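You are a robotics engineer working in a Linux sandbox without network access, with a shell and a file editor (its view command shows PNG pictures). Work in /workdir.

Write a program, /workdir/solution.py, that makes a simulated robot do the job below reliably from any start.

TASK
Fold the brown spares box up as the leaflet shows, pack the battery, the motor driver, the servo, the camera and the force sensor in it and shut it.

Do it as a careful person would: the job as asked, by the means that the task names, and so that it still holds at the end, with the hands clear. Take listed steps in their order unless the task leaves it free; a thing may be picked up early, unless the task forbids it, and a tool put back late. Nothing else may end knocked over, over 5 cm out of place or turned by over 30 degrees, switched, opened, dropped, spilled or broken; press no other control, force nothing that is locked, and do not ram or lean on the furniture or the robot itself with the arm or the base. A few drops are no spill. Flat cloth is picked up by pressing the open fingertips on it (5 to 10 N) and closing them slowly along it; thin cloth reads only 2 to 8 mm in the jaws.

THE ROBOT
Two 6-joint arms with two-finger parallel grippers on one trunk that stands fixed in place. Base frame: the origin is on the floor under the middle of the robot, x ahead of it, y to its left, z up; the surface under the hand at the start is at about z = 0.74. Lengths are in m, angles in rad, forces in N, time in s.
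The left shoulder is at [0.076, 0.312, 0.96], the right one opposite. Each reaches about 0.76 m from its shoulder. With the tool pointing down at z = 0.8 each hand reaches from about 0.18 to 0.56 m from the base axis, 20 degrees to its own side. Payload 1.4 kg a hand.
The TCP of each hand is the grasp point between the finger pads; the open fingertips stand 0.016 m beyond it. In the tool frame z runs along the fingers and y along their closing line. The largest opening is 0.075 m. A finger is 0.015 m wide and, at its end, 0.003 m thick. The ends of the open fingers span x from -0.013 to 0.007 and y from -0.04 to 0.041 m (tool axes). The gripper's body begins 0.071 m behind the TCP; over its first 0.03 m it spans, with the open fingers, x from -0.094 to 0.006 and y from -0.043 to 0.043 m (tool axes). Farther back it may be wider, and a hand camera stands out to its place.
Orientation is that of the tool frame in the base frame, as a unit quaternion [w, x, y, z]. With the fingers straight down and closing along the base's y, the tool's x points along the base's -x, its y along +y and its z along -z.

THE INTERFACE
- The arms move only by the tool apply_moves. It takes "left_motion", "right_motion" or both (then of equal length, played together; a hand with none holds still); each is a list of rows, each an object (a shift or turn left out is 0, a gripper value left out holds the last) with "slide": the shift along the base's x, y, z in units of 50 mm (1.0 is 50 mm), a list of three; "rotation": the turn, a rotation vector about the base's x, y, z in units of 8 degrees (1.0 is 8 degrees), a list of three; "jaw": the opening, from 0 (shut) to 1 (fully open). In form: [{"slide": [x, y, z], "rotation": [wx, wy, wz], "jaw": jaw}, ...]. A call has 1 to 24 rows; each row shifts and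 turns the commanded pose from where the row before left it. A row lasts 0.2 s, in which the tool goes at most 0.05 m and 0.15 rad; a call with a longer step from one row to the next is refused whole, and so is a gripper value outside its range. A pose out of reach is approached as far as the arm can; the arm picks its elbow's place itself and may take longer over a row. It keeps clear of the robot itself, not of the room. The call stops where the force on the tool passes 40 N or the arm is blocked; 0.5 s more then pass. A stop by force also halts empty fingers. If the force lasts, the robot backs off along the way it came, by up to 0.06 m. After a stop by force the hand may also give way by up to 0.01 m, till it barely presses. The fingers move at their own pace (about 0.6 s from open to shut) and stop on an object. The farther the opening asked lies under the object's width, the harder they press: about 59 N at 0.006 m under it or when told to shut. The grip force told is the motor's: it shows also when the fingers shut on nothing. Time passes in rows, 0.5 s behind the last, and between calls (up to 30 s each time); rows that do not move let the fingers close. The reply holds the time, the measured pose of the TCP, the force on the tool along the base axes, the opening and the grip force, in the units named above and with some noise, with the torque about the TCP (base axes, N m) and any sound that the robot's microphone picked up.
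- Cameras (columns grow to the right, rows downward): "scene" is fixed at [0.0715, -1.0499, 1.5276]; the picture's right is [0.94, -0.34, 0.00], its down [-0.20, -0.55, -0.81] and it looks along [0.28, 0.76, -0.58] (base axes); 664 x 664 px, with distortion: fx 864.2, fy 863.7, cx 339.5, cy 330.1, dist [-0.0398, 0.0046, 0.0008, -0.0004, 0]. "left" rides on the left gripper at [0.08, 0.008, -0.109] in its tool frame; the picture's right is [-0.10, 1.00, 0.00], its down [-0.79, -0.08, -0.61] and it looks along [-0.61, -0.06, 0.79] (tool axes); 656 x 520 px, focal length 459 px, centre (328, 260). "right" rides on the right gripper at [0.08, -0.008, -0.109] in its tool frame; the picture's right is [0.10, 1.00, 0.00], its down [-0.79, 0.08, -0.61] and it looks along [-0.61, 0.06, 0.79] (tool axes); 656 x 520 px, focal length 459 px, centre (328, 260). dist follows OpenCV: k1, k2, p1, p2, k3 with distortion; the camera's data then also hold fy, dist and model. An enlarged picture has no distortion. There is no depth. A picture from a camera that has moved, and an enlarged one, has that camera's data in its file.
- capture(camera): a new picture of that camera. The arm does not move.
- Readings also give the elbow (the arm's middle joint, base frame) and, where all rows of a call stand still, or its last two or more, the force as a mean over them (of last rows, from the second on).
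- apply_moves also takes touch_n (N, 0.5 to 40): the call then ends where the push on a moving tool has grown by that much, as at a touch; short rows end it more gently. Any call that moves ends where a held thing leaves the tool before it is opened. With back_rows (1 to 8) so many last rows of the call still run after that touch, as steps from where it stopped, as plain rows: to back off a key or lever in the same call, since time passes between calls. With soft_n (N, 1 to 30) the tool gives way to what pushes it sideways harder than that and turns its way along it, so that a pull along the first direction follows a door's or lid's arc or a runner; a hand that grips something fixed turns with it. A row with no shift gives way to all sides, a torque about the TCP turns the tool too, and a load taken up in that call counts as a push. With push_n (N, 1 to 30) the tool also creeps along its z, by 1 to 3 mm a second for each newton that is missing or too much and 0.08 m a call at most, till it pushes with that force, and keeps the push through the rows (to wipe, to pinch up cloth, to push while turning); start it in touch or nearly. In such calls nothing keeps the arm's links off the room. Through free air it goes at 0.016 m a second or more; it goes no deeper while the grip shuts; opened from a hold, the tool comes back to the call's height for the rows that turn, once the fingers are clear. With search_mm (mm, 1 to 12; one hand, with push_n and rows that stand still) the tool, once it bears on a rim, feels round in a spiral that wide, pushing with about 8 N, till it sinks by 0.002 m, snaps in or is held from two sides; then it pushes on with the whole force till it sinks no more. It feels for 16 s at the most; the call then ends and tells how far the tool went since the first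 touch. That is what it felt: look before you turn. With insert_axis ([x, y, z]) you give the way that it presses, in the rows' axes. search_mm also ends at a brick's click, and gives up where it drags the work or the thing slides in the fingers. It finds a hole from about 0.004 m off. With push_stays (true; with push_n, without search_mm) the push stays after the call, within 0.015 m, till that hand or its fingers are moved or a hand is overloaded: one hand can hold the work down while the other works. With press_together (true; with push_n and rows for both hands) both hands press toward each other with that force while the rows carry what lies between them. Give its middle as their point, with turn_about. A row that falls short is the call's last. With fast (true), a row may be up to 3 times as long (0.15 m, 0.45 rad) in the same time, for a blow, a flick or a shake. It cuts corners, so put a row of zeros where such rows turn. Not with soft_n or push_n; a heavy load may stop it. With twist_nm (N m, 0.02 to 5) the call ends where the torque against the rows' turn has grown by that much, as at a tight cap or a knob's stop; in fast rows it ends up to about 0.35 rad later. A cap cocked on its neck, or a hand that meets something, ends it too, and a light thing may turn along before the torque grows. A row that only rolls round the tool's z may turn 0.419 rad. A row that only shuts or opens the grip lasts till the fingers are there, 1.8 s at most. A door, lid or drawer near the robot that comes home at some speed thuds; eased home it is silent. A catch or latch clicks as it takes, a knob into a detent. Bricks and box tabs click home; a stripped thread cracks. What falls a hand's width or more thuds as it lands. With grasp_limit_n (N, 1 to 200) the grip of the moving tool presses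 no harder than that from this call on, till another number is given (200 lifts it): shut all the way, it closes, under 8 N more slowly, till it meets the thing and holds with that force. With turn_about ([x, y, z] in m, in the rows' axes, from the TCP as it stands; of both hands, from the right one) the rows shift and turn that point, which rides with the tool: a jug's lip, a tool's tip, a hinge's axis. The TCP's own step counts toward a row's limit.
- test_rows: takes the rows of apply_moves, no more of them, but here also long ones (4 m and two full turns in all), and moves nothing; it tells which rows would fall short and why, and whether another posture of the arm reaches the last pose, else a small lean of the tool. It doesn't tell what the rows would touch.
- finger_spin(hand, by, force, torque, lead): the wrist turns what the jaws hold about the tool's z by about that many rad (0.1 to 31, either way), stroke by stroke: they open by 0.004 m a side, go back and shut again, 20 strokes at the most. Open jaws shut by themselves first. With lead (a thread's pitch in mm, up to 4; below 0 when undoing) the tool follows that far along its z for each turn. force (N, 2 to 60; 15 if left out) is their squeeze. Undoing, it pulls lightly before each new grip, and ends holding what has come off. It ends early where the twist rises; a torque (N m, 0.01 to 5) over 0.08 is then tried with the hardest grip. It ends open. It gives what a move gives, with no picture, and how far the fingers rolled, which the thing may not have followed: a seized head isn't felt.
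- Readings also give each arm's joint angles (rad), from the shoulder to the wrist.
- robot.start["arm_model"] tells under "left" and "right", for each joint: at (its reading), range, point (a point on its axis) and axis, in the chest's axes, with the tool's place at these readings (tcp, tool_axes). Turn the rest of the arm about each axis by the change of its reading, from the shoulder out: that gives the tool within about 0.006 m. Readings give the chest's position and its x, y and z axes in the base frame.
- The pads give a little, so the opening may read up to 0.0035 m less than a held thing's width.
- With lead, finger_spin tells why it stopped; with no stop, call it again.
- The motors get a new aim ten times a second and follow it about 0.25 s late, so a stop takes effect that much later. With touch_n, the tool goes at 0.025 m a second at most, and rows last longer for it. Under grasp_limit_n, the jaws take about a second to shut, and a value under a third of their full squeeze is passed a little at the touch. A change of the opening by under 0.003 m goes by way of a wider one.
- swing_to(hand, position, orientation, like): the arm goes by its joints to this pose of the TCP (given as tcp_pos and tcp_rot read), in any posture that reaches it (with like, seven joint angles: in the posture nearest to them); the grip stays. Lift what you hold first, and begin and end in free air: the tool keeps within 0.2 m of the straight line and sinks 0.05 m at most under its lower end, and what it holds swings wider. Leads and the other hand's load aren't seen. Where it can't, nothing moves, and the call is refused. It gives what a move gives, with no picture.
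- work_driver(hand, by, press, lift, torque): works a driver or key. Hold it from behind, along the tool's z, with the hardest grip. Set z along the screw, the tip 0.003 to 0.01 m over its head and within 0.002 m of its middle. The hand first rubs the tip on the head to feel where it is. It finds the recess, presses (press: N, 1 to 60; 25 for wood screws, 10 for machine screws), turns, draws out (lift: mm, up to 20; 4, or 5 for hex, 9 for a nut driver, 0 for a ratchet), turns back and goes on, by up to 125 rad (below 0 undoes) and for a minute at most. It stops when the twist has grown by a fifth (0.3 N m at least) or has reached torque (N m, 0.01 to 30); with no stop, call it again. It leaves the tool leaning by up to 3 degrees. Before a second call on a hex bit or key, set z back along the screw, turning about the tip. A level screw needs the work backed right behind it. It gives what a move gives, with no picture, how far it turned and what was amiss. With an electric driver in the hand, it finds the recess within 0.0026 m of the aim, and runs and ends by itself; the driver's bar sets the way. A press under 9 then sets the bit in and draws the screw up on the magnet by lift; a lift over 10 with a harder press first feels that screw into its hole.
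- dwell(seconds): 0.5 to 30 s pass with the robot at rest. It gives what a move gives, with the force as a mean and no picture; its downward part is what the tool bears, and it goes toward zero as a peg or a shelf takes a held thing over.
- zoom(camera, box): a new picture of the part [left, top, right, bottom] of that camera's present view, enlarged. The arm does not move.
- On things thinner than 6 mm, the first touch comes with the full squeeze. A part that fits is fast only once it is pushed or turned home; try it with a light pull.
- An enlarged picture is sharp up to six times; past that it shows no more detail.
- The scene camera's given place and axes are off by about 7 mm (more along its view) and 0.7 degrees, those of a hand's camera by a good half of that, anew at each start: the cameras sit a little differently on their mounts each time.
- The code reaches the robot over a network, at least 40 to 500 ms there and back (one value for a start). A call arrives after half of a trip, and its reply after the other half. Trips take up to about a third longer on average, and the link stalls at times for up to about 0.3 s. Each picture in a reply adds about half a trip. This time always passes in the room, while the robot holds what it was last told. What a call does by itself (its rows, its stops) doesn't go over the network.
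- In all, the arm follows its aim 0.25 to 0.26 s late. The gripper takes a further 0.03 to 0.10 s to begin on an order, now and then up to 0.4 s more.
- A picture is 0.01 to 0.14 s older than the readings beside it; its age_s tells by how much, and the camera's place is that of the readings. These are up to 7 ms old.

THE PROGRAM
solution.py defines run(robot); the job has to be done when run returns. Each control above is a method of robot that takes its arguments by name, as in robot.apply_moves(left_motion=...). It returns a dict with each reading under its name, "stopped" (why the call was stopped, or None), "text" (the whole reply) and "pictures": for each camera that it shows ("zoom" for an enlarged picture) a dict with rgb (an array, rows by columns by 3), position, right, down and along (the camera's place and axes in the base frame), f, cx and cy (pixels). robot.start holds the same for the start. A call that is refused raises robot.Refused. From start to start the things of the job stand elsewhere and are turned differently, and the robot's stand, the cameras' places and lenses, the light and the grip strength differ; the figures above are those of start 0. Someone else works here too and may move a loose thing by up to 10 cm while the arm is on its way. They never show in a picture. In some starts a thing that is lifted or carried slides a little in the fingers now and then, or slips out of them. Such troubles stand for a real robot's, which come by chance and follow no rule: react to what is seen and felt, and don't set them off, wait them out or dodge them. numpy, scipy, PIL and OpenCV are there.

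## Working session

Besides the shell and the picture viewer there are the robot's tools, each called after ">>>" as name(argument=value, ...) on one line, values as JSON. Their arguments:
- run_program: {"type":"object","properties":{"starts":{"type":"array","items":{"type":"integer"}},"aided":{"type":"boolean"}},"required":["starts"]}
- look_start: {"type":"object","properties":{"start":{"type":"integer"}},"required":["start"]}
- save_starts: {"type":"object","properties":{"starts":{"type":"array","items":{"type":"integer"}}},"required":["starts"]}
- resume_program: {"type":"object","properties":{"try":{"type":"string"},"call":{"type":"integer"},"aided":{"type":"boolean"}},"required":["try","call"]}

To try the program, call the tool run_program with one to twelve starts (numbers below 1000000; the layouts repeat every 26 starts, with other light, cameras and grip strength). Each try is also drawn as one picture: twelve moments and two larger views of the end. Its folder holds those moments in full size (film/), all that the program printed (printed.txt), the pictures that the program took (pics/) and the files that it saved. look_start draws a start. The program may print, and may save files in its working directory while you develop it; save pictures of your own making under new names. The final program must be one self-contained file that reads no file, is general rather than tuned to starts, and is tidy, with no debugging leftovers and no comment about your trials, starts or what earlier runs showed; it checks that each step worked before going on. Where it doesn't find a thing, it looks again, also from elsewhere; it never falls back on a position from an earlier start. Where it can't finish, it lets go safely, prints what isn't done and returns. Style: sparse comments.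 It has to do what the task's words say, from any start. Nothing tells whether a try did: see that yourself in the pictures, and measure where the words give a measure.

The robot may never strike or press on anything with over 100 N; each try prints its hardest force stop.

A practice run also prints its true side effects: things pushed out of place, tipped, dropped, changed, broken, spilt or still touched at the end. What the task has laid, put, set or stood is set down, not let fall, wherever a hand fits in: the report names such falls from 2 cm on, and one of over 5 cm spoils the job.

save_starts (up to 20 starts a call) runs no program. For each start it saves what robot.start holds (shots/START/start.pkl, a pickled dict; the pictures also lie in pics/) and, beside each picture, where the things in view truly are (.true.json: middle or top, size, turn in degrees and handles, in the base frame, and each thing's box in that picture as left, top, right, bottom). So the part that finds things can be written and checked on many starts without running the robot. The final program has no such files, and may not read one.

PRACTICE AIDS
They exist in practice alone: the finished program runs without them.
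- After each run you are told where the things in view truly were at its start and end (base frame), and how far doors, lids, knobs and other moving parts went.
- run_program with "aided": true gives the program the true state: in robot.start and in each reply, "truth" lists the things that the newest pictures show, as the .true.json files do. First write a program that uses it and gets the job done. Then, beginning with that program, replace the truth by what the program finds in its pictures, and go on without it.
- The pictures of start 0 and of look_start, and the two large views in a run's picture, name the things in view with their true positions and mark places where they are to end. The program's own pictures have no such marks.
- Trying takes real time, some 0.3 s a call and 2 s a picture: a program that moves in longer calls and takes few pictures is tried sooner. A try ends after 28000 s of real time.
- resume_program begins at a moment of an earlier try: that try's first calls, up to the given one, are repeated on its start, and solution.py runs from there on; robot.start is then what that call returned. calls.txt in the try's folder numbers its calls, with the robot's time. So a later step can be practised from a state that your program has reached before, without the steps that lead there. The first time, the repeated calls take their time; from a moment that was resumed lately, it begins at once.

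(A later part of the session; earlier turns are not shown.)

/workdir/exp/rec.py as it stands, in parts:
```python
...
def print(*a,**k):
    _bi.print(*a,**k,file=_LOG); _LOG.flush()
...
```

```bash
cd /workdir; cat > tools/xs.py <<'E'
import glob,re,sys,collections
C=collections.defaultdict(list)
for f in sorted(glob.glob(f'runs/{sys.argv[1]}_*/log.txt')):
    o=[]
    for l in open(f,errors='ignore'):
        if l.startswith('X '):
            p=l.split();d=dict(x.split('=') for x in p if '=' in x)
            o.append(f"{p[1]}{p[3][0]}{float(d['a0']):.0f}/{d['w0']}>{d['w']}:{d['a']}"+'!'*(int(d['calls'])-1)+('S' if 'STOP' in l else ''))
            C[p[2],p[1]].append(int(float(d['a'])>7))
        if 'Error' in l or 'Failed' in l: o.append(l)
    print(f[14:-8],*o)
for k in sorted(C): print(k,sum(C[k]),len(C[k]))
E
python3 tools/xs.py 082
```

```text
16 Cl0/70>44:16 Dl0/72>44:18 El2/70>47:4 Fl4/70>44:22 Al4/70>40:24 Bl5/69>44:23 Cl5/69>44:23 Dl7/72>48:22! El8/72>43:24 Fl6/70>66:9 Al9/68>42:28 Bl8/68>42:28 Cr8/65>41:26 Dr8/68>40:26 Er8/65>44:23 Fr8/67>44:26 Ar8/63>40:27 Br8/66>40:26
17 Dr0/66>39:16 El0/66>40:1 Fl1/67>45:17 Al4/68>44:22 Bl5/66>44:23 Cl6/66>44:22 Dl6/68>44:23 El6/66>44:21! Fl7/66>44:24 Al7/65>44:26 Bl7/63>44:16! Cl7/65>44:24 Dr8/69>42:26! Er7/66>44:24 Fr8/65>44:25 Ar8/68>40:26 Br8/66>40:26 Cr8/67>43:25!
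21 El0/63>38:0 Fl0/65>36:0 Al0/64>35:0 Bl0/65>36:0 Cl0/63>36:0 Dl0/65>36:0! El0/64>38:1! Fl1/62>43:18 Al2/61>40:20 Bl3/67>44:22 Cl4/64>40:21 Dl4/69>44:21 Er5/64>39:21 Fr5/62>39:22 Al5/64>44:24 Br6/64>39:23 Cr6/66>40:17! Dr6/68>39:25
30 Bl0/64>35:0 Cl0/71>36:0 Dl0/72>40:16 El1/68>38:2 Fl2/67>44:19 Al3/64>39:22 Bl4/69>44:21 Cl5/64>44:22 Dl6/69>42:25 El6/62>44:23 Fl7/66>44:25 Al7/68>35:9! Br9/61>39:26 Cr7/61>40:25 Dr7/64>40:26 Er8/62>42:25 Fr9/61>41:27 Ar8/58>39:26
32 Dl0/71>40:17 El1/65>38:3 Fl3/69>36:3 Al4/68>44:20! Bl5/66>44:23 Cl6/67>44:23 Dl6/69>44:25! El6/66>44:23 Fl7/68>45:24 Al8/66>44:21!S Bl8/68>44:26 Cl8/66>42:26 Dr7/67>41:25 Er7/66>43:24 Fr8/64>42:26 Ar8/64>40:26 Br8/65>41:26 Cr8/64>42:25
35 Bl0/69>40:2! Cl1/68>38:0! Dl0/54>35:0! El0/67>43:0 Fl0/67>60:20 Al4/65>44:22 Bl4/67>44:22 Cl5/68>49:17! Dl6/72>51:22! El6/67>47:6 Fl6/65>36:5! Al5/68>41:25 Br6/66>40:25 Cr6/63>40:23 Dr6/69>40:26 Er6/64>52:10 Fr10/68>44:27 Ar8/66>40:27
46 Cr0/60>36:0 Dr0/64>40:16 El0/66>35:2 Fl2/67>58:21 Al5/69>42:23 Bl5/68>46:21!S Cl6/70>44:23 Dl6/73>42:25 El6/67>44:20 Fl7/68>44:25 Al7/67>41:27 Bl7/68>44:24 Cr8/62>40:24 Dr7/65>42:24! Er7/63>45:23 Fr7/62>44:24 Ar7/63>40:25 Br7/62>40:25
55 Al0/70>44:18 Bl2/70>40:20 Cl3/67>44:20 Dl4/71>44:21 El4/68>44:18 Fl5/68>44:22 Al5/67>42:25 Bl5/68>42:24 Cl6/68>44:23 Dl7/70>41:26 El6/68>43:23 Fl6/68>45:24 Ar8/64>40:26 Br7/63>40:25 Cr7/65>41:25 Dr7/68>44:24! Er7/64>43:23 Fr7/65>43:25
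('right_side', 'A') 23 24
('right_side', 'B') 21 24
('right_side', 'C') 20 24
('right_side', 'D') 22 24
('right_side', 'E') 15 24
('right_side', 'F') 21 24
```

```bash
cd /workdir && ls src && wc -l src/* && grep -n "def pry" -A75 src/g_fold.py
```

```text
a_geom.py
b_view.py
c_box.py
c_parts.py
d_arm.py
e_bench.py
f_move.py
g_fold.py
h_job.py
   121 src/a_geom.py
   107 src/b_view.py
   366 src/c_box.py
   159 src/c_parts.py
   276 src/d_arm.py
   288 src/e_bench.py
   172 src/f_move.py
   524 src/g_fold.py
   200 src/h_job.py
  2213 total
188:    def prying_stance(self, name, tried):
189-        """The stance in which the hand can roll farthest, and how far."""
190-        width, best = PANELS[name].width, (-np.inf, None, None)
191-        for stance in self.stances(name, self.arms, (0, -8, 8, -16, 16)):
192-            arm, above = stance.arm, stance.at(width - 32, 28, -4)
193-            if best[0] < 39 - stance.cost and self.possible(arm, above, 75) and arm.slack(mm(z=-30) @ above) > 1:
194-                for lean in range(4, 37, 4):
195-                    rolled = stance.at(width - 70, 1.5, lean, 36)
196-                    if not self.possible(arm, rolled, 75):
197-                        break
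198-                    merit = lean - stance.cost + min(15, arm.slack(above), arm.slack(rolled)) / 5 - 5 * tried.count(arm)
199-                    best = max(best, (merit, stance, lean), key=lambda entry: entry[0])
200-        if best[1] is None:
201-            raise OutOfReach(f"the {name} is out of reach")
202-        return best[1:]
203-
204:    def pry(self, name, tried):
205-        """Lifts a flat panel's edge: one finger holds the blank down, the other bites the edge, the hand rolls."""
206-        for arm in self.arms:
207-            self.let_go(arm)
208-        width, (stance, lean) = PANELS[name].width, self.prying_stance(name, tried)
209-        arm, force, dip = stance.arm, 22 if self.box.angle[name] > 4 else 30, (3.5, 5, 2.5)[len(tried) % 3]
210-        tried.append(arm)
211-        self.confirm(self.travel(arm.jaw(75), stance.at(width - 32, 28, -4), stance.at(width - 70, 1.5, lean, 36)))
212-        self.bear(arm.land(stance.renew().at(width - 32, 0.5, -dip)), 23)
213-        arm.jaw(width + 4).step(stance.at(width - 32, 0, 1 - dip)).wait(2).go(grasp_limit_n=14)
214-        heel, behind = width - 32 - arm.width / 2, arm.width - width
215-        print('Q pry', name, arm.name, force, lean, round(self.box.angle[name]))
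216-        tell(self, arm, stance, name, 'bite')
217-        arm.jaw(width - 12, 1)
218-        for roll in np.linspace(0, lean, 7)[1:]:
219-            span = np.sqrt(width ** 2 - (behind * sind(roll)) ** 2) + behind * cosd(roll)
220-            arm.step(stance.at(heel, 1 - roll / 16, roll, span / 2))
221-        with contextlib.suppress(Stopped):
222-            arm.go(grasp_limit_n=force)
223-        slipped = "wing" in name and arm.width < width - 11
224-        self.box.expect(name, (2 if slipped else 13) + self.box.angle[name] / 2, 6)
225-        tell(self, arm, stance, name, 'roll')
226-        now = inv(stance.hinge) @ arm.pose
227-        lean = atand(now[0, 2], -now[2, 2])
228-        heel, arm.push = now[0, 3] * 1000 - arm.width / 2 * cosd(lean), np.array([0, 0, -6.0])
229-        for opening, roll in zip(np.minimum(np.linspace(arm.width + 8, 84, 5), 75), np.linspace(lean, 16, 6)[1:]):
230-            arm.jaw(opening).step(stance.at(heel, 2.5, roll, opening / 2 - 1))
231-        arm.to(stance.at(heel, 18, 13, 37.5), self.within_reach(arm, stance.at(heel + 42, 38, 0))).go(grasp_limit_n=200)
232-        self.look(arm, 0.025, 6)
233-        tell(self, arm, stance, name, f'rest {self.box.angle[name]:.0f}')
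234-
235-    def sweep(self, name, arms, end, spots, width, start, centre=(0, 0)):
236-        """Pins the blank with one hand and sweeps a raised panel upright with the other."""
237-        stances = self.stances(name, arms, (0, -8, 8, -16, 16))
238-        sweeps = sorted((Sweep(stance, lean, width, min(start, 85), centre) for stance in stances for lean in (-4, -16)), key=lambda s: s.cost)
239-        sweep = sweeps[self.hold_for([(sweep.cost, sweep.arm, sweep.way(end)) for sweep in sweeps], spots, {name: end})]
240-        self.confirm(self.travel(sweep.arm.jaw(75), sweep.way(end)[0][1]))
241-        # The blank winds up the wrist of the hand that pins it, which takes up some of the push.
242-        lever = (inv(sweep.stance.renew().hinge) @ self.rig.other(sweep.arm).goal)[1, 3] - sweep.stance.along / 1000
243-        sweep.give = min(1 + 28 * lever ** 2, 1.8)
244-        print('Q sweep', name, sweep.arm.name, round(start), sweep.lean)
245-        tell(self, sweep.arm, sweep.stance, name, 'land')
246-        sweep.rise()
247-        tell(self, sweep.arm, sweep.stance, name, 'mid 95')
248-        return sweep
249-
250-    def crease(self, name, angle, newtons):
251-        """Folds a side wall, wing or flap well past upright, so that it stays up when it has sprung back."""
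252-        box, start, rest = self.box, self.box.angle[name], 0.57 * angle
253-        rows = (0, -55, 55) if "side" in name else (185, 155) if name == "flap" else (185, 155, 110, 68, 50)
254-        spots = [(abs(y - rows[0]) / (4 if "wing" in name else 10), x, y) for x in (-55, -20, 20, 55) for y in rows]
255-        sweep = self.sweep(name, self.arms, angle, spots, PANELS[name].width, start)
256-        for ear in NAMES:
257-            if PANELS[ear].parent == name:
258-                box.expect(ear, -1, 4)
259-        risen = True
260-        if "wing" in name:
261-            box.expect(name, 82, 12)
262-            self.look(sweep.arm, 0.006, 7)
263-            sweep.stance.renew()
264-            risen = start > 40 or not self.lost and box.angle[name] > 55
265-        if not self.lost:
266-            sweep.give = 1.0
267-        box.expect(name, *((rest, 10) if risen else (30, 20)))
268-        if risen:
269-            sweep.over(angle)
270-            tell(self, sweep.arm, sweep.stance, name, f'over {angle:.0f}')
271-            sweep.move(angle, newtons).wait(6 if name == "flap" else 19).go()
272-            tell(self, sweep.arm, sweep.stance, name, f'press 1')
273-            sweep.move(angle - 5, 4), sweep.move(120, 1)
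274-        sweep.arm.to(sweep.at(95, 4 + 36 * cosd(rest))[1], speed=0.049).to(mm(z=20) @ sweep.at(95, 18 + 36 * cosd(rest))[1])
275-        self.look(sweep.arm.jaw(75).to(sweep.way(angle)[-1][1]), 0.02, 5)
276-        tell(self, sweep.arm, sweep.stance, name, f'rest {box.angle[name]:.0f}')
277-
278-    def fold_ear(self, name, short, seconds):
279-        """Leads the ear round with one finger until it is that short of its side wall, which the other finger backs."""
```

```bash
cd /workdir && cat src/h_job.py
```

```text
# The job.

class Job(Folder):
    def lay_out(self):
        """Takes the bench to reach as far as the things on it, and picks the blank's working place."""
        blank, parts = self.box.cloud(), np.array([part.pose[:3, 3] for part in self.parts])
        low, high = np.r_[blank, parts].min(0), np.r_[blank, parts].max(0)
        self.blocks = [np.array([(low[0] + 0.12, -2, 0), (2, low[1] - 0.08, 0.98)]), np.array([(-1, max(high[1] + 0.13, 0.55), 0), (2, 2, 2)])]
        self.spots = np.array([(x, y, TABLE) for x in np.arange(max(self.edge + 0.05, 0.26), 0.61, 0.02)
                               for y in np.arange(low[1] + 0.005, max(high[1], 0.48), 0.02) if x < blank[:, 0].max() - 0.03 or y > 0.36])
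        facing, x = np.sign(self.box.pose[1, 1]), max(self.edge + 0.086, 0.38)
        least = low[1] + (0.29 if facing > 0 else 0.4)

        def cost(y):
            self.site = on_table(x, y, 90 - 90 * facing)
            return 300 * abs(y - 0.03 * facing) + 1500 * max(0, least - y) + np.clip(-600 * self.room(parts), 0, 12).sum()

        cost(min(np.arange(-0.03, 0.085, 0.01), key=cost))
        print('site', self.edge, self.site[:2, 3] * 1000, self.room(parts) * 1000, parts[:, :2].ravel() * 1000)

    def nearest_first(self, kind):
        return [f"left {kind}", f"right {kind}"][::round(self.site[0, 0])]

    def site_for(self, name):
        """The working place for a crease: one on the robot's side has to lie over the bench, one on the far side in reach."""
        beyond = (self.site @ PANELS[name].hinge)[0, 3] - self.site[0, 3]
        x = max(self.edge + 0.138, 0.385) if beyond < 0 else np.clip(self.edge + 0.08, 0.375, 0.43)
        return shift(x - self.site[0, 3]) @ self.site if abs(beyond) > 0.05 else self.site

    def room(self, points):
        """By how much a part at each point would be clear of the work on the blank and of its way there."""
        outline = np.r_[RIM[::3], GRID[::5]]
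        work = apply(self.site, np.r_[outline, [(x, -0.215, 0) for x in (-0.02, 0.02)]])
        first = self.site_for(self.nearest_first("side")[0])
        way = np.concatenate([apply(blend(self.box.pose, first, share), outline) for share in (0.25, 0.5, 0.75, 1)])
        return np.min([np.linalg.norm(points[:, None] - cloud, axis=2).min(1) - margin for cloud, margin in ((work, 0.07), (way, 0.04))], axis=0)

    def make_room(self, allowed):
        """Sets parts that lie in the way aside."""
        for part in self.parts:
            def better_spots():
                here, others = part.pose[:3, 3], np.array([other.pose[:3, 3] for other in self.parts if other is not part])
                room = np.minimum(self.room(self.spots), np.linalg.norm(self.spots[:, None] - others, axis=2).min(1) - 0.08)
                reach = np.hypot(self.spots[:, 0] - 0.06, self.spots[:, 1] - 0.3 * np.sign(here[1]))
                costs = np.linalg.norm(self.spots - here, axis=1) - 12 * np.minimum(room, 0.015) + 5 * np.maximum(reach - 0.5, 0)
                now = self.room(here[None])[0]
                return [self.spots[i] for i in np.argsort(costs)[:3] if now < -allowed and room[i] > now + 0.018 and reach[i] < 0.58]

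            def step(attempt):
                self.move(part, [(2 * i, shift(*spot) @ rz(yaw)) for i, spot in enumerate(spots) for yaw in range(0, 360, 30)])
                spots.clear()

            spots = better_spots()
            self.insist(f"the {part.name} would not be set aside", lambda: not spots, step, crease=None)

    def insist(self, complaint, done, step, tries=5, crease="base"):
        """Repeats a step until it has worked, with the blank at the working place for a crease, if one is named."""
        cramped, nudges = False, itertools.cycle((-0.012, 0, 0.015))
        for attempt in range(tries):
            try:
                if done():
                    return
                if crease and cramped:
                    self.drag(shift(next(nudges), -0.4 * self.site[1, 3]) @ self.site_for(crease))
                elif crease:
                    self.settle(crease)
                cramped = False
                step(attempt)
            except Stopped as e:
                print('STOPPED', e)
                self.back_off()
            except OutOfReach as e:
                print('REACH', e)
                cramped = True
        if not done():
            raise Failed(complaint)

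    def settle(self, name):
        site, hinge = self.site_for(name), PANELS[name].hinge

        def placed():
            self.measured()
            off = np.maximum(np.abs(gap(self.box.pose, site)), np.abs(gap(self.box.pose @ hinge, site @ hinge)))
            return np.all(off[[0, 1, 5]] < (0.028, 0.038, 0.15)) and self.box.pose[0, 3] > min(site[0, 3], self.edge + 0.08) - 0.018

        self.make_room(0.035)
        self.insist("the blank would not slide into place", placed, lambda attempt: self.drag(site), 8, None)

    def lift_edge(self, name):
        chain, tried = FRONT if name in FRONT else [name], []

        def raised():
            self.measured(chain[0]), self.measured(name)
            angles = [self.box.angle[link] for link in chain]
            return sum(angles) > 45 or spot(chain, angles, PANELS[name].width)[1] > 7.8

        self.insist(f"the {name} would not lift", raised, lambda attempt: self.pry(name, tried), 10, name)

    def stand_up(self, name, least, angle):
        presses = []

        def step(attempt):
            self.lift_edge(name)
            if attempt > 1 and self.box.angle[name] < 22:
                self.pry(name, [])
                self.lift_edge(name)
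            presses.append(self.box.angle[name] > 45)
            self.crease(name, angle + 2 * sum(presses), 12 if "side" in name else 7)

        self.lift_edge(name)
        self.insist(f"the {name} would not stay up", lambda: self.measured(name) > least - 2 * sum(presses), step, 7)

    def fold_front(self, attempt):
        def curled():
            return self.measured("front wall") > 14 and self.measured("inner wall") + self.box.angle["wall top"] > 50

        def curl(attempt):
            self.lift_edge("inner wall")
            self.curl_front(128 + 4 * attempt)

        self.insist("the inner wall would not bend over", curled, curl, 4)
        self.roll_front()

    def turn_in(self, name, least):
        self.insist(f"the {name} would not stay in", lambda: self.box.angle[name] > 45 and self.measured(name) > least,
                    lambda attempt: self.fold_ear(name, 19 if name in FRONT_EARS else 0, 1.5 + attempt))

    def prepare(self):
        self.insist("the blank is not to be measured", lambda: self.edge, lambda attempt: self.survey(), 3, None)
        self.lay_out()
        self.make_room(0.005)

    def fold_tray(self):
        for name in self.nearest_first("side"):
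            self.stand_up(name, 72, 142)
        for name in FRONT_EARS + BACK_EARS:
            self.turn_in(name, 64 if name in FRONT_EARS else 86)
        self.insist("the inner wall's tabs would not go home", lambda: self.box.locked, self.fold_front)

    def fold_lid(self):
        self.site = shift(y=-np.clip(self.site[1, 3] * self.site[1, 1] + 0.01, 0, 0.07) * self.site[1, 1]) @ self.site
        for name in self.nearest_first("wing")[::-1]:
            self.stand_up(name, 90, 170)
        self.stand_up("flap", 52, 120)
        for name in BACK_EARS:
            self.box.expect(name, self.box.angle[name], 6)
        for name in BACK_EARS:
            self.turn_in(name, 83)
        for name in ("left wing", "right wing", *BACK_EARS):
            self.box.expect(name, self.box.angle[name], 0.1)
        self.insist("the back wall would not rise", lambda: self.measured("back wall") + self.box.angle["lid"] / 2 > 28,
                    lambda attempt: self.raise_back(), tries=4)

    def fill(self):
        for name in BACK:
            self.box.expect(name, self.box.angle[name], 0.5)
        for part in self.parts:
            self.insist(f"the {part.name} would not go in", lambda: part.packed, lambda attempt: self.pack(part), 7, None)

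    def is_shut(self):
        """Whether a fresh picture shows the lid down, with none of the parts in sight and no card sticking out."""
        box = self.box
        if self.measured("back wall") + self.measured("lid") < 170:
            return False
        view = self.look(self.face(apply(box.pose, (0, -0.04, 0.048)), 120, [], across=box.pose[:3, 1]))
        print('shut?', box.mismatch(view), [part.name for part in view.parts])
        if self.lost or box.mismatch(view) > 0.6 or any(self.inside(part) for part in view.parts):
            box.expect_all(BACK, (55, 50, 55), (20, 20, 20))
            self.measured("back wall"), self.measured("lid")
            return False
        return box.angle["back wall"] + box.angle["lid"] > 174

    def close(self):
        self.insist("the lid would not shut", self.is_shut, lambda attempt: self.shut(), crease=None)

    def retire(self):
        for arm in self.arms:
            if arm.load:
                free = self.spots[self.room(self.spots) > -0.02]
                spots = free[np.argsort(np.linalg.norm(free - arm.pose[:3, 3], axis=1))[:6]]
                self.put(arm, [(0, shift(*spot) @ rz(yaw)) for spot in spots for yaw in range(0, 360, 30)], False)
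            self.let_go(arm)
        for arm in self.arms:
            self.park(arm).go()


def run(robot):
    job = Job(robot)
    steps = [("find the blank and the parts", job.prepare), ("fold the tray", job.fold_tray), ("fold the lid", job.fold_lid),
             ("pack the parts", job.fill), ("shut the box", job.close)]
    try:
        while steps:
            steps[0][1]()
            steps.pop(0)
        print("The box is folded, packed and shut.")
    except (Failed, robot.Refused) as trouble:
        print(f"Stopped, as {trouble}. Not done: {', '.join(name for name, _ in steps)}.")
        job.back_off()
    with contextlib.suppress(Failed, robot.Refused):
        job.retire()
```

```bash
cd /workdir && cat src/d_arm.py && cat exp/pry3.py
```

```text
# The arms. Poses are those of the fingertips' middle, with the tool's axes.

DOWN = ry(180)
TIP, RAIL = mm(z=16), mm(-87, 0, -72)
LOW = np.array([-148, -88, 28, -88, -88, -118])
HIGH = np.array([148, 118, 175, 88, 88, 118])
STIFFNESS = np.array([250, 230, 190, 19, 19, 11])
SAG = np.array([0.04, 0.1, 0.3])
# Spread of the errors: joint zeros, shoulder place, camera place and turn, sag.
SPREAD = np.r_[[2.0] * 6, [0.008] * 3, [0.004] * 3, [0.008] * 3, 0.7 * SAG]
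# Balls (x, y, z, radius) that cover a finger and the rest of the hand.
FINGER_BALLS = np.array([(0, 2, -6, 6), (2, 4, -16, 7), (-13, 2, -16, 6), (0, 6, -30, 9), (-14, 3, -30, 7), (-27, 2, -30, 6), (-2, 9, -46, 12),
                         (-22, 5, -46, 9), (-41, 2, -46, 8), (-4, 11, -68, 15), (-32, 6, -68, 14), (-62, 3, -68, 12)])
HAND_BALLS = np.array([(-20, 25, -105, 25), (-20, -25, -105, 25), (-68, 25, -105, 25), (-68, -25, -105, 25),
                       (-87, 36, -94, 11), (-87, -36, -94, 11), (-44, 0, -145, 33), (-44, 0, -185, 38),
                       (40, 0, -130, 10), (88, 0, -135, 18)])


class Stopped(Failed):
    pass


class OutOfReach(Failed):
    pass


def links(side, q):
    shoulder = shift(0.06, 0.3 * side, 0.96) @ rz(q[0]) @ shift(0.02) @ ry(q[1])
    elbow = shoulder @ shift(z=0.264) @ ry(q[2] - 90)
    wrist = elbow @ shift(0.245, 0, 0.06) @ ry(q[3])
    cross = wrist @ shift(0.074) @ rz(-q[4])
    return np.array([shoulder, elbow, wrist, cross, cross @ rx(q[5]) @ shift(0.1663, 0, -0.044) @ ry(90)])


def joints(side, tcp):
    w = apply(tcp, (-0.044, 0, -0.1663)) - (0.06, 0.3 * side, 0.96)
    q0 = atand(w[1], w[0])
    local = rz(-q0) @ tcp
    z = local[:3, 2]
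    pitch, q4 = atand(-z[2], z[0]), -atand(z[1], np.hypot(z[0], z[2]))
    y = (rz(q4) @ ry(-pitch) @ local)[:3, 1]
    r, h = np.hypot(w[0], w[1]) - 0.02 - 0.074 * cosd(pitch), w[2] + 0.074 * sind(pitch)
    a, b, d = 0.264, np.hypot(0.245, 0.06), np.hypot(r, h)
    q1 = atand(r, h) - np.degrees(np.arccos(np.clip((a * a + d * d - b * b) / (2 * a * d), -1, 1)))
    bend = np.degrees(np.arccos(np.clip((d * d - a * a - b * b) / (2 * a * b), -1, 1)))
    q2 = bend + atand(0.06, 0.245)
    return np.array([q0, q1, q2, pitch - q1 - q2 + 90, q4, atand(y[2], y[1])])


def sag_torques(side, q):
    r = links(side, np.r_[0, q[1:]])[:, 0, 3]
    places = np.array([(r[0] + r[1]) / 2, (r[1] + r[2]) / 2, r[3] + 0.45 * (r[3] - r[2])])
    return np.array([np.array([12.8, 8.8, 13.9])[i:] @ (places[i:] - r[i]) for i in range(3)])


def apart(balls, others):
    distance = np.linalg.norm(balls[:, None, :3] - others[None, :, :3], axis=2)
    return (distance - balls[:, None, 3] - others[None, :, 3]).min()


class Arm:
    def __init__(self, rig, name):
        self.rig, self.name, self.side = rig, name, 1 if name == "left" else -1
        self.errors, self.bias = np.zeros(len(SPREAD)), np.zeros(3)
        self.load = self.hold = None
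        self.mount = inv(self.read()) @ View(rig.robot.start["pictures"][name]).pose
        self.opening = min(75.0, self.width)
        self.restart()

    def restart(self):
        self.sent, self.goal, self.push, self.contact, self.rows = self.read(), self.pose, np.zeros(3), TIP, []

    def resync(self):
        """At rest in free air the reading tells where the command stands, which a stop may have shifted."""
        lag = np.linalg.norm(gap(self.sent, self.read()) * (1, 1, 1, 0.1, 0.1, 0.1))
        if not self.push.any() and np.linalg.norm(self.force) < 12:
            self.sent = blend(self.sent, self.read(), 1 if lag > 0.009 else 0.15)

    def read(self):
        w, *v = self.rig.readings[f"{self.name}_tcp_rot"]
        return frame(expm(unit(v) * 2 * np.arctan2(np.linalg.norm(v), w)), self.rig.readings[f"{self.name}_tcp_pos"])

    @property
    def pose(self):
        return shift(*self.bias) @ self.true(self.read(), self.errors)

    @property
    def width(self):
        return self.rig.readings[f"{self.name}_grip_width"] * 1000

    @property
    def force(self):
        return np.array(self.rig.readings[f"{self.name}_ft_force"])

    def drift(self, q, errors):
        return errors[:6] + np.r_[0, (SAG + errors[15:]) * sag_torques(self.side, q), 0, 0]

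    def true(self, tcp, errors):
        q = joints(self.side, tcp)
        return shift(*errors[6:9]) @ links(self.side, q + self.drift(q, errors))[-1] @ TIP

    def camera(self, errors):
        return inv(TIP) @ nudged(self.mount, errors[9:15])

    def posture(self, pose):
        q = joints(self.side, shift(*-self.errors[6:9] - self.bias) @ pose @ inv(TIP))
        return q - self.drift(q, self.errors)

    def placed(self, q):
        return shift(*self.errors[6:9] + self.bias) @ links(self.side, q + self.drift(q, self.errors))[-1] @ TIP

    def believed(self, pose):
        return links(self.side, self.posture(pose))[-1] @ TIP

    def slack(self, pose):
        q = self.posture(pose)
        return min((q - LOW).min(), (HIGH - q).min(), (q[2] - LOW[2] - 5) / 2)

    def cargo(self, pose):
        return self.load.balls(pose @ inv(self.hold.frame())) if self.load else np.zeros((0, 4))

    def balls(self, pose, opening=None):
        finger = FINGER_BALLS + (0, (self.opening if opening is None else opening) / 2, 0, 0)
        hand = np.r_[finger, finger * (1, -1, 1, 1), HAND_BALLS] / 1000
        _, elbow, wrist, _, _ = links(self.side, joints(self.side, pose @ inv(TIP)))
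        forearm = np.r_[np.linspace(wrist[:3, 3], elbow[:3, 3], 5), [apply(wrist, (0.07, 0, 0.06))]]
        return np.r_[self.cargo(pose), np.c_[apply(pose, hand[:, :3]), hand[:, 3]], np.c_[forearm, [0.042] * 6]]

    def order(self, pose, push):
        """The command that takes the tip to the pose and makes the soft joints push at the point of contact."""
        q = self.posture(pose)
        if push.any():
            tips = np.array([(links(self.side, q + step)[-1] @ self.contact)[:3, 3] for step in np.r_[[[0] * 6], np.eye(6) / 100]])
            q = q + np.degrees((tips[1:] - tips[0]) / np.radians(0.01) @ push / STIFFNESS)
        q[1] -= max(0, LOW[2] - q[2]) / 2
        return links(self.side, np.clip(q, LOW, HIGH))[-1]

    def to(self, *poses, speed=0.17, push=(0, 0, 0)):
        """Queues an eased motion through the poses; the push (N) builds up on the way to the first."""
        poses = [self.goal, *poses]
        pushes = np.r_[[self.push], np.broadcast_to(push, (len(poses) - 1, 3))]
        steps = np.array([gap(a, b) for a, b in zip(poses, poses[1:])])
        changes = [steps[:, :3] / speed, steps[:, 3:] / 0.66, np.diff(pushes, axis=0) / 60]
        times = np.r_[0, np.cumsum(np.linalg.norm(changes, axis=2).max(0) + 1e-6)]
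        pace = np.convolve(np.ones(int(np.ceil(times[-1] / ROW))), np.ones(1 + int(speed / 0.05)))
        for place in np.interp(np.cumsum(pace) / pace.sum() * times[-1], times, np.arange(len(poses))):
            i = min(int(place), len(steps) - 1)
            s = place - i
            self.rows.append((nudged(poses[i], s * steps[i]), (1 - s) * pushes[i] + s * pushes[i + 1], self.opening))
        self.goal, self.push = poses[-1], pushes[-1]
        return self

    def step(self, pose):
        self.goal = pose
        return self.wait(1)

    def land(self, pose):
        return self.to(mm(z=8) @ pose, speed=0.14).to(pose, speed=0.021)

    def press(self, newtons):
        return self.to(self.goal, speed=0.05, push=(0, 0, -newtons))

    def jaw(self, opening, rows=0):
        self.opening = float(np.clip(opening, 0, 75))
        return self.wait(rows)

    def wait(self, rows):
        self.rows += [(self.goal, self.push, self.opening)] * rows
        return self

    def go(self, **options):
        self.rig.play(**options)
        return self

    def take(self, count):
        rows = []
        for pose, push, opening in self.rows[:count]:
            step = gap(self.sent, self.order(pose, push))
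            step /= max(1, np.linalg.norm(step[:3]) / 0.049, np.linalg.norm(step[3:]) / 0.148)
            self.sent = nudged(self.sent, step)
            rows.append({"slide": (step[:3] / 0.05).tolist(), "rotation": (np.degrees(step[3:]) / 8).tolist(), "jaw": opening / 75})
        return rows

    def view(self):
        view = View(self.rig.robot.capture(camera=self.name)["pictures"][self.name])
        view.arm, view.tcp, view.opening = self, view.pose @ inv(self.mount), self.width
        self.aim(view)
        mate = self.rig.other(self)
        view.hide(mate.balls(mate.pose))
        return view

    def aim(self, view):
        tip = self.true(view.tcp, self.errors)
        view.pose = tip @ self.camera(self.errors)
        view.hide_hand(tip, view.opening)

    def trust(self, view):
        """Takes over where the fitted view says the tip is."""
        bias = gap(self.true(view.tcp, self.errors), view.pose @ inv(self.camera(self.errors)))[:3]
        self.goal, self.bias = shift(*bias - self.bias) @ self.goal, bias

    def tip_pixels(self, view, errors):
        tips = apply(inv(self.camera(errors)), [(0.006, s * (view.opening / 2000 + 0.0019), 0) for s in (-1, 1)])
        return view.centre + view.focal * tips[:, :2] / tips[:, 2:]


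class Rig:
    def __init__(self, robot):
        self.robot, self.readings, self.clicks = robot, {}, 0
        self.note(robot.start)
        self.left, self.right = self.arms = Arm(self, "left"), Arm(self, "right")

    def other(self, arm):
        return self.left if arm is self.right else self.right

    def note(self, reply):
        self.readings.update(reply, pictures=None)
        self.clicks += reply.get("text", "").count("click")

    def play(self, prying=None, **options):
        """Runs what both arms have queued. Card easing in the jaws or one jolt on a pinning hand stops a call, but not the motion."""
        arms = [arm for arm in self.arms if arm.rows or arm.push.any()]
        pinning = [arm.name for arm in arms if arm is prying or not arm.rows]
        left = max((len(arm.rows) for arm in arms), default=0)
        for arm in arms:
            arm.wait(left - len(arm.rows))
        while left:
            count = int(np.ceil(left / np.ceil(left / 24)))
            reply = self.robot.apply_moves(**{f"{arm.name}_motion": arm.take(count) for arm in arms}, **options)
            self.note(reply)
            trouble = reply["stopped"] or "hand out of reach" in reply["text"] and "an arm fell short"
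            eased = re.search(rf"row (\d+)(.*held thing left| \(({'|'.join(pinning)}) hand\): the force)", reply["text"])
            if eased and eased[3]:
                pinning.remove(eased[3])
            if trouble and (self.left.load or self.right.load or not eased):
                for arm in self.arms:
                    arm.restart()
                raise Stopped(trouble)
            count = max(1, int(eased[1])) if eased else count
            left -= count
            for arm in self.arms:
                arm.rows, arm.sent = arm.rows[count:], arm.read() if eased else arm.sent

    def rest(self, seconds):
        self.note(self.robot.dwell(seconds=seconds))

    def calibrate(self, pose, views):
        """Fits the arms' errors to views fitted to the blank at that pose, and returns the corrected pose."""
        noise = np.diag(np.r_[[0.0006] * 3, [0.002] * 3] ** 2)
        whiten = [np.linalg.inv(np.linalg.cholesky(view.covariance[:6, :6] + noise)) for view in views]

        def unpacked(x):
            return dict(zip(self.arms, x[:-3].reshape(2, -1) * SPREAD)), shift(*x[-3:-1] / 20) @ pose @ rz(10 * x[-1])

        def astray(view, errors, box):
            return gap(view.arm.true(view.tcp, errors[view.arm]) @ view.arm.camera(errors[view.arm]), box @ view.in_box)

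        def misses(x):
            errors, box = unpacked(x)
            result = []
            for view, weights in zip(views, whiten):
                result += [*weights @ astray(view, errors, box)]
                for seen, due in zip(view.tips, view.arm.tip_pixels(view, errors[view.arm])):
                    result += [] if seen is None else [*(seen - due) / 0.7]
            return np.r_[x, 2.5 * np.arcsinh(np.array(result) / 2.5)]

        guess = np.r_[self.left.errors / SPREAD, self.right.errors / SPREAD, np.zeros(3)]
        errors, box = unpacked(least_squares(misses, guess, method="lm", ftol=1e-3).x)
        if sum(np.linalg.norm(astray(view, errors, box)[:3]) > 0.02 for view in views) > 1:
            raise Stopped("the blank has moved")
        for arm in self.arms:
            arm.errors, arm.bias = errors[arm], np.zeros(3)
            arm.goal = arm.true(arm.sent, arm.errors)
        return box


TMAX=900
def tell(*a): pass
VAR={'A':(3.5,-2.5,-2.5,23,30,1),'B':(3.5,-2.5,-0.5,23,30,1),'C':(3.5,-2.5,1.5,23,30,1),'D':(2.5,-1.5,-1.5,23,30,1),'E':(3.5,-2.5,-1.5,23,30,0),'F':(3.5,-2.5,-0.5,23,23,1)}
def pry3(self,name,tried,v):
    dip,r1,r2,press,force,wait=VAR[v];R=self.rig.robot
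    width,(stance,lean)=PANELS[name].width,self.prying_stance(name,tried);arm=stance.arm
    self.confirm(self.travel(arm.jaw(75), stance.at(width - 32, 28, -4), stance.at(width - 70, 1.5, lean, 36)))
    a0=R.ang[name]
    self.bear(arm.land(stance.renew().at(width - 32, 0.5, -dip)), press)
    arm.jaw(width + 4).step(stance.at(width - 32, 0, r1)).wait(1 if r2!=r1 else 2)
    if r2!=r1: arm.wait(2).step(stance.at(width-32,0,r2))
    arm.go(grasp_limit_n=14)
    w0=arm.width;F0=arm.force[2];n0=R.n
    heel, behind = width - 32 - arm.width / 2, arm.width - width
    arm.jaw(width - 12, wait)
    for roll in ((6,12) if wait else (0,2,6,12)):
        span = np.sqrt(width ** 2 - (behind * sind(roll)) ** 2) + behind * cosd(roll)
        arm.step(stance.at(heel, 1 - roll / 16, roll, span / 2))
    st=''
    try: arm.go(prying=arm,grasp_limit_n=force)
    except Stopped: st='STOP'
    print('X',v,name.replace(' ','_'),arm.name,f'a0={a0:.1f} w0={w0:.0f} F0={F0:.0f} a={R.ang[name]:.0f} w={arm.width:.0f} calls={R.n-n0}',st)
    now = inv(stance.hinge) @ arm.pose
    lean = atand(now[0, 2], -now[2, 2])
    heel, arm.push = now[0, 3] * 1000 - arm.width / 2 * cosd(lean), np.array([0, 0, -4.0])
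    for o in (55,65,75): arm.jaw(o).step(stance.at(heel,2.5,lean,o/2-1))
    arm.to(stance.at(width - 32, 28, -4)).go(grasp_limit_n=200)
    self.look(arm,0.025,6)
    return arm
def run(robot):
    j=Job(robot);j.prepare()
    name=j.nearest_first('side')[1];k=int(abs(robot.start['left_tcp_pos'][0])*1e4)%6;tried=[]
    for i in range(18):
        try:
            j.settle(name)
            arm=pry3(j,name,tried,'ABCDEF'[(i+k)%6])
            if i==11: tried=[arm]*2
        except Stopped as e: print('STOPPED',e);j.back_off()
```

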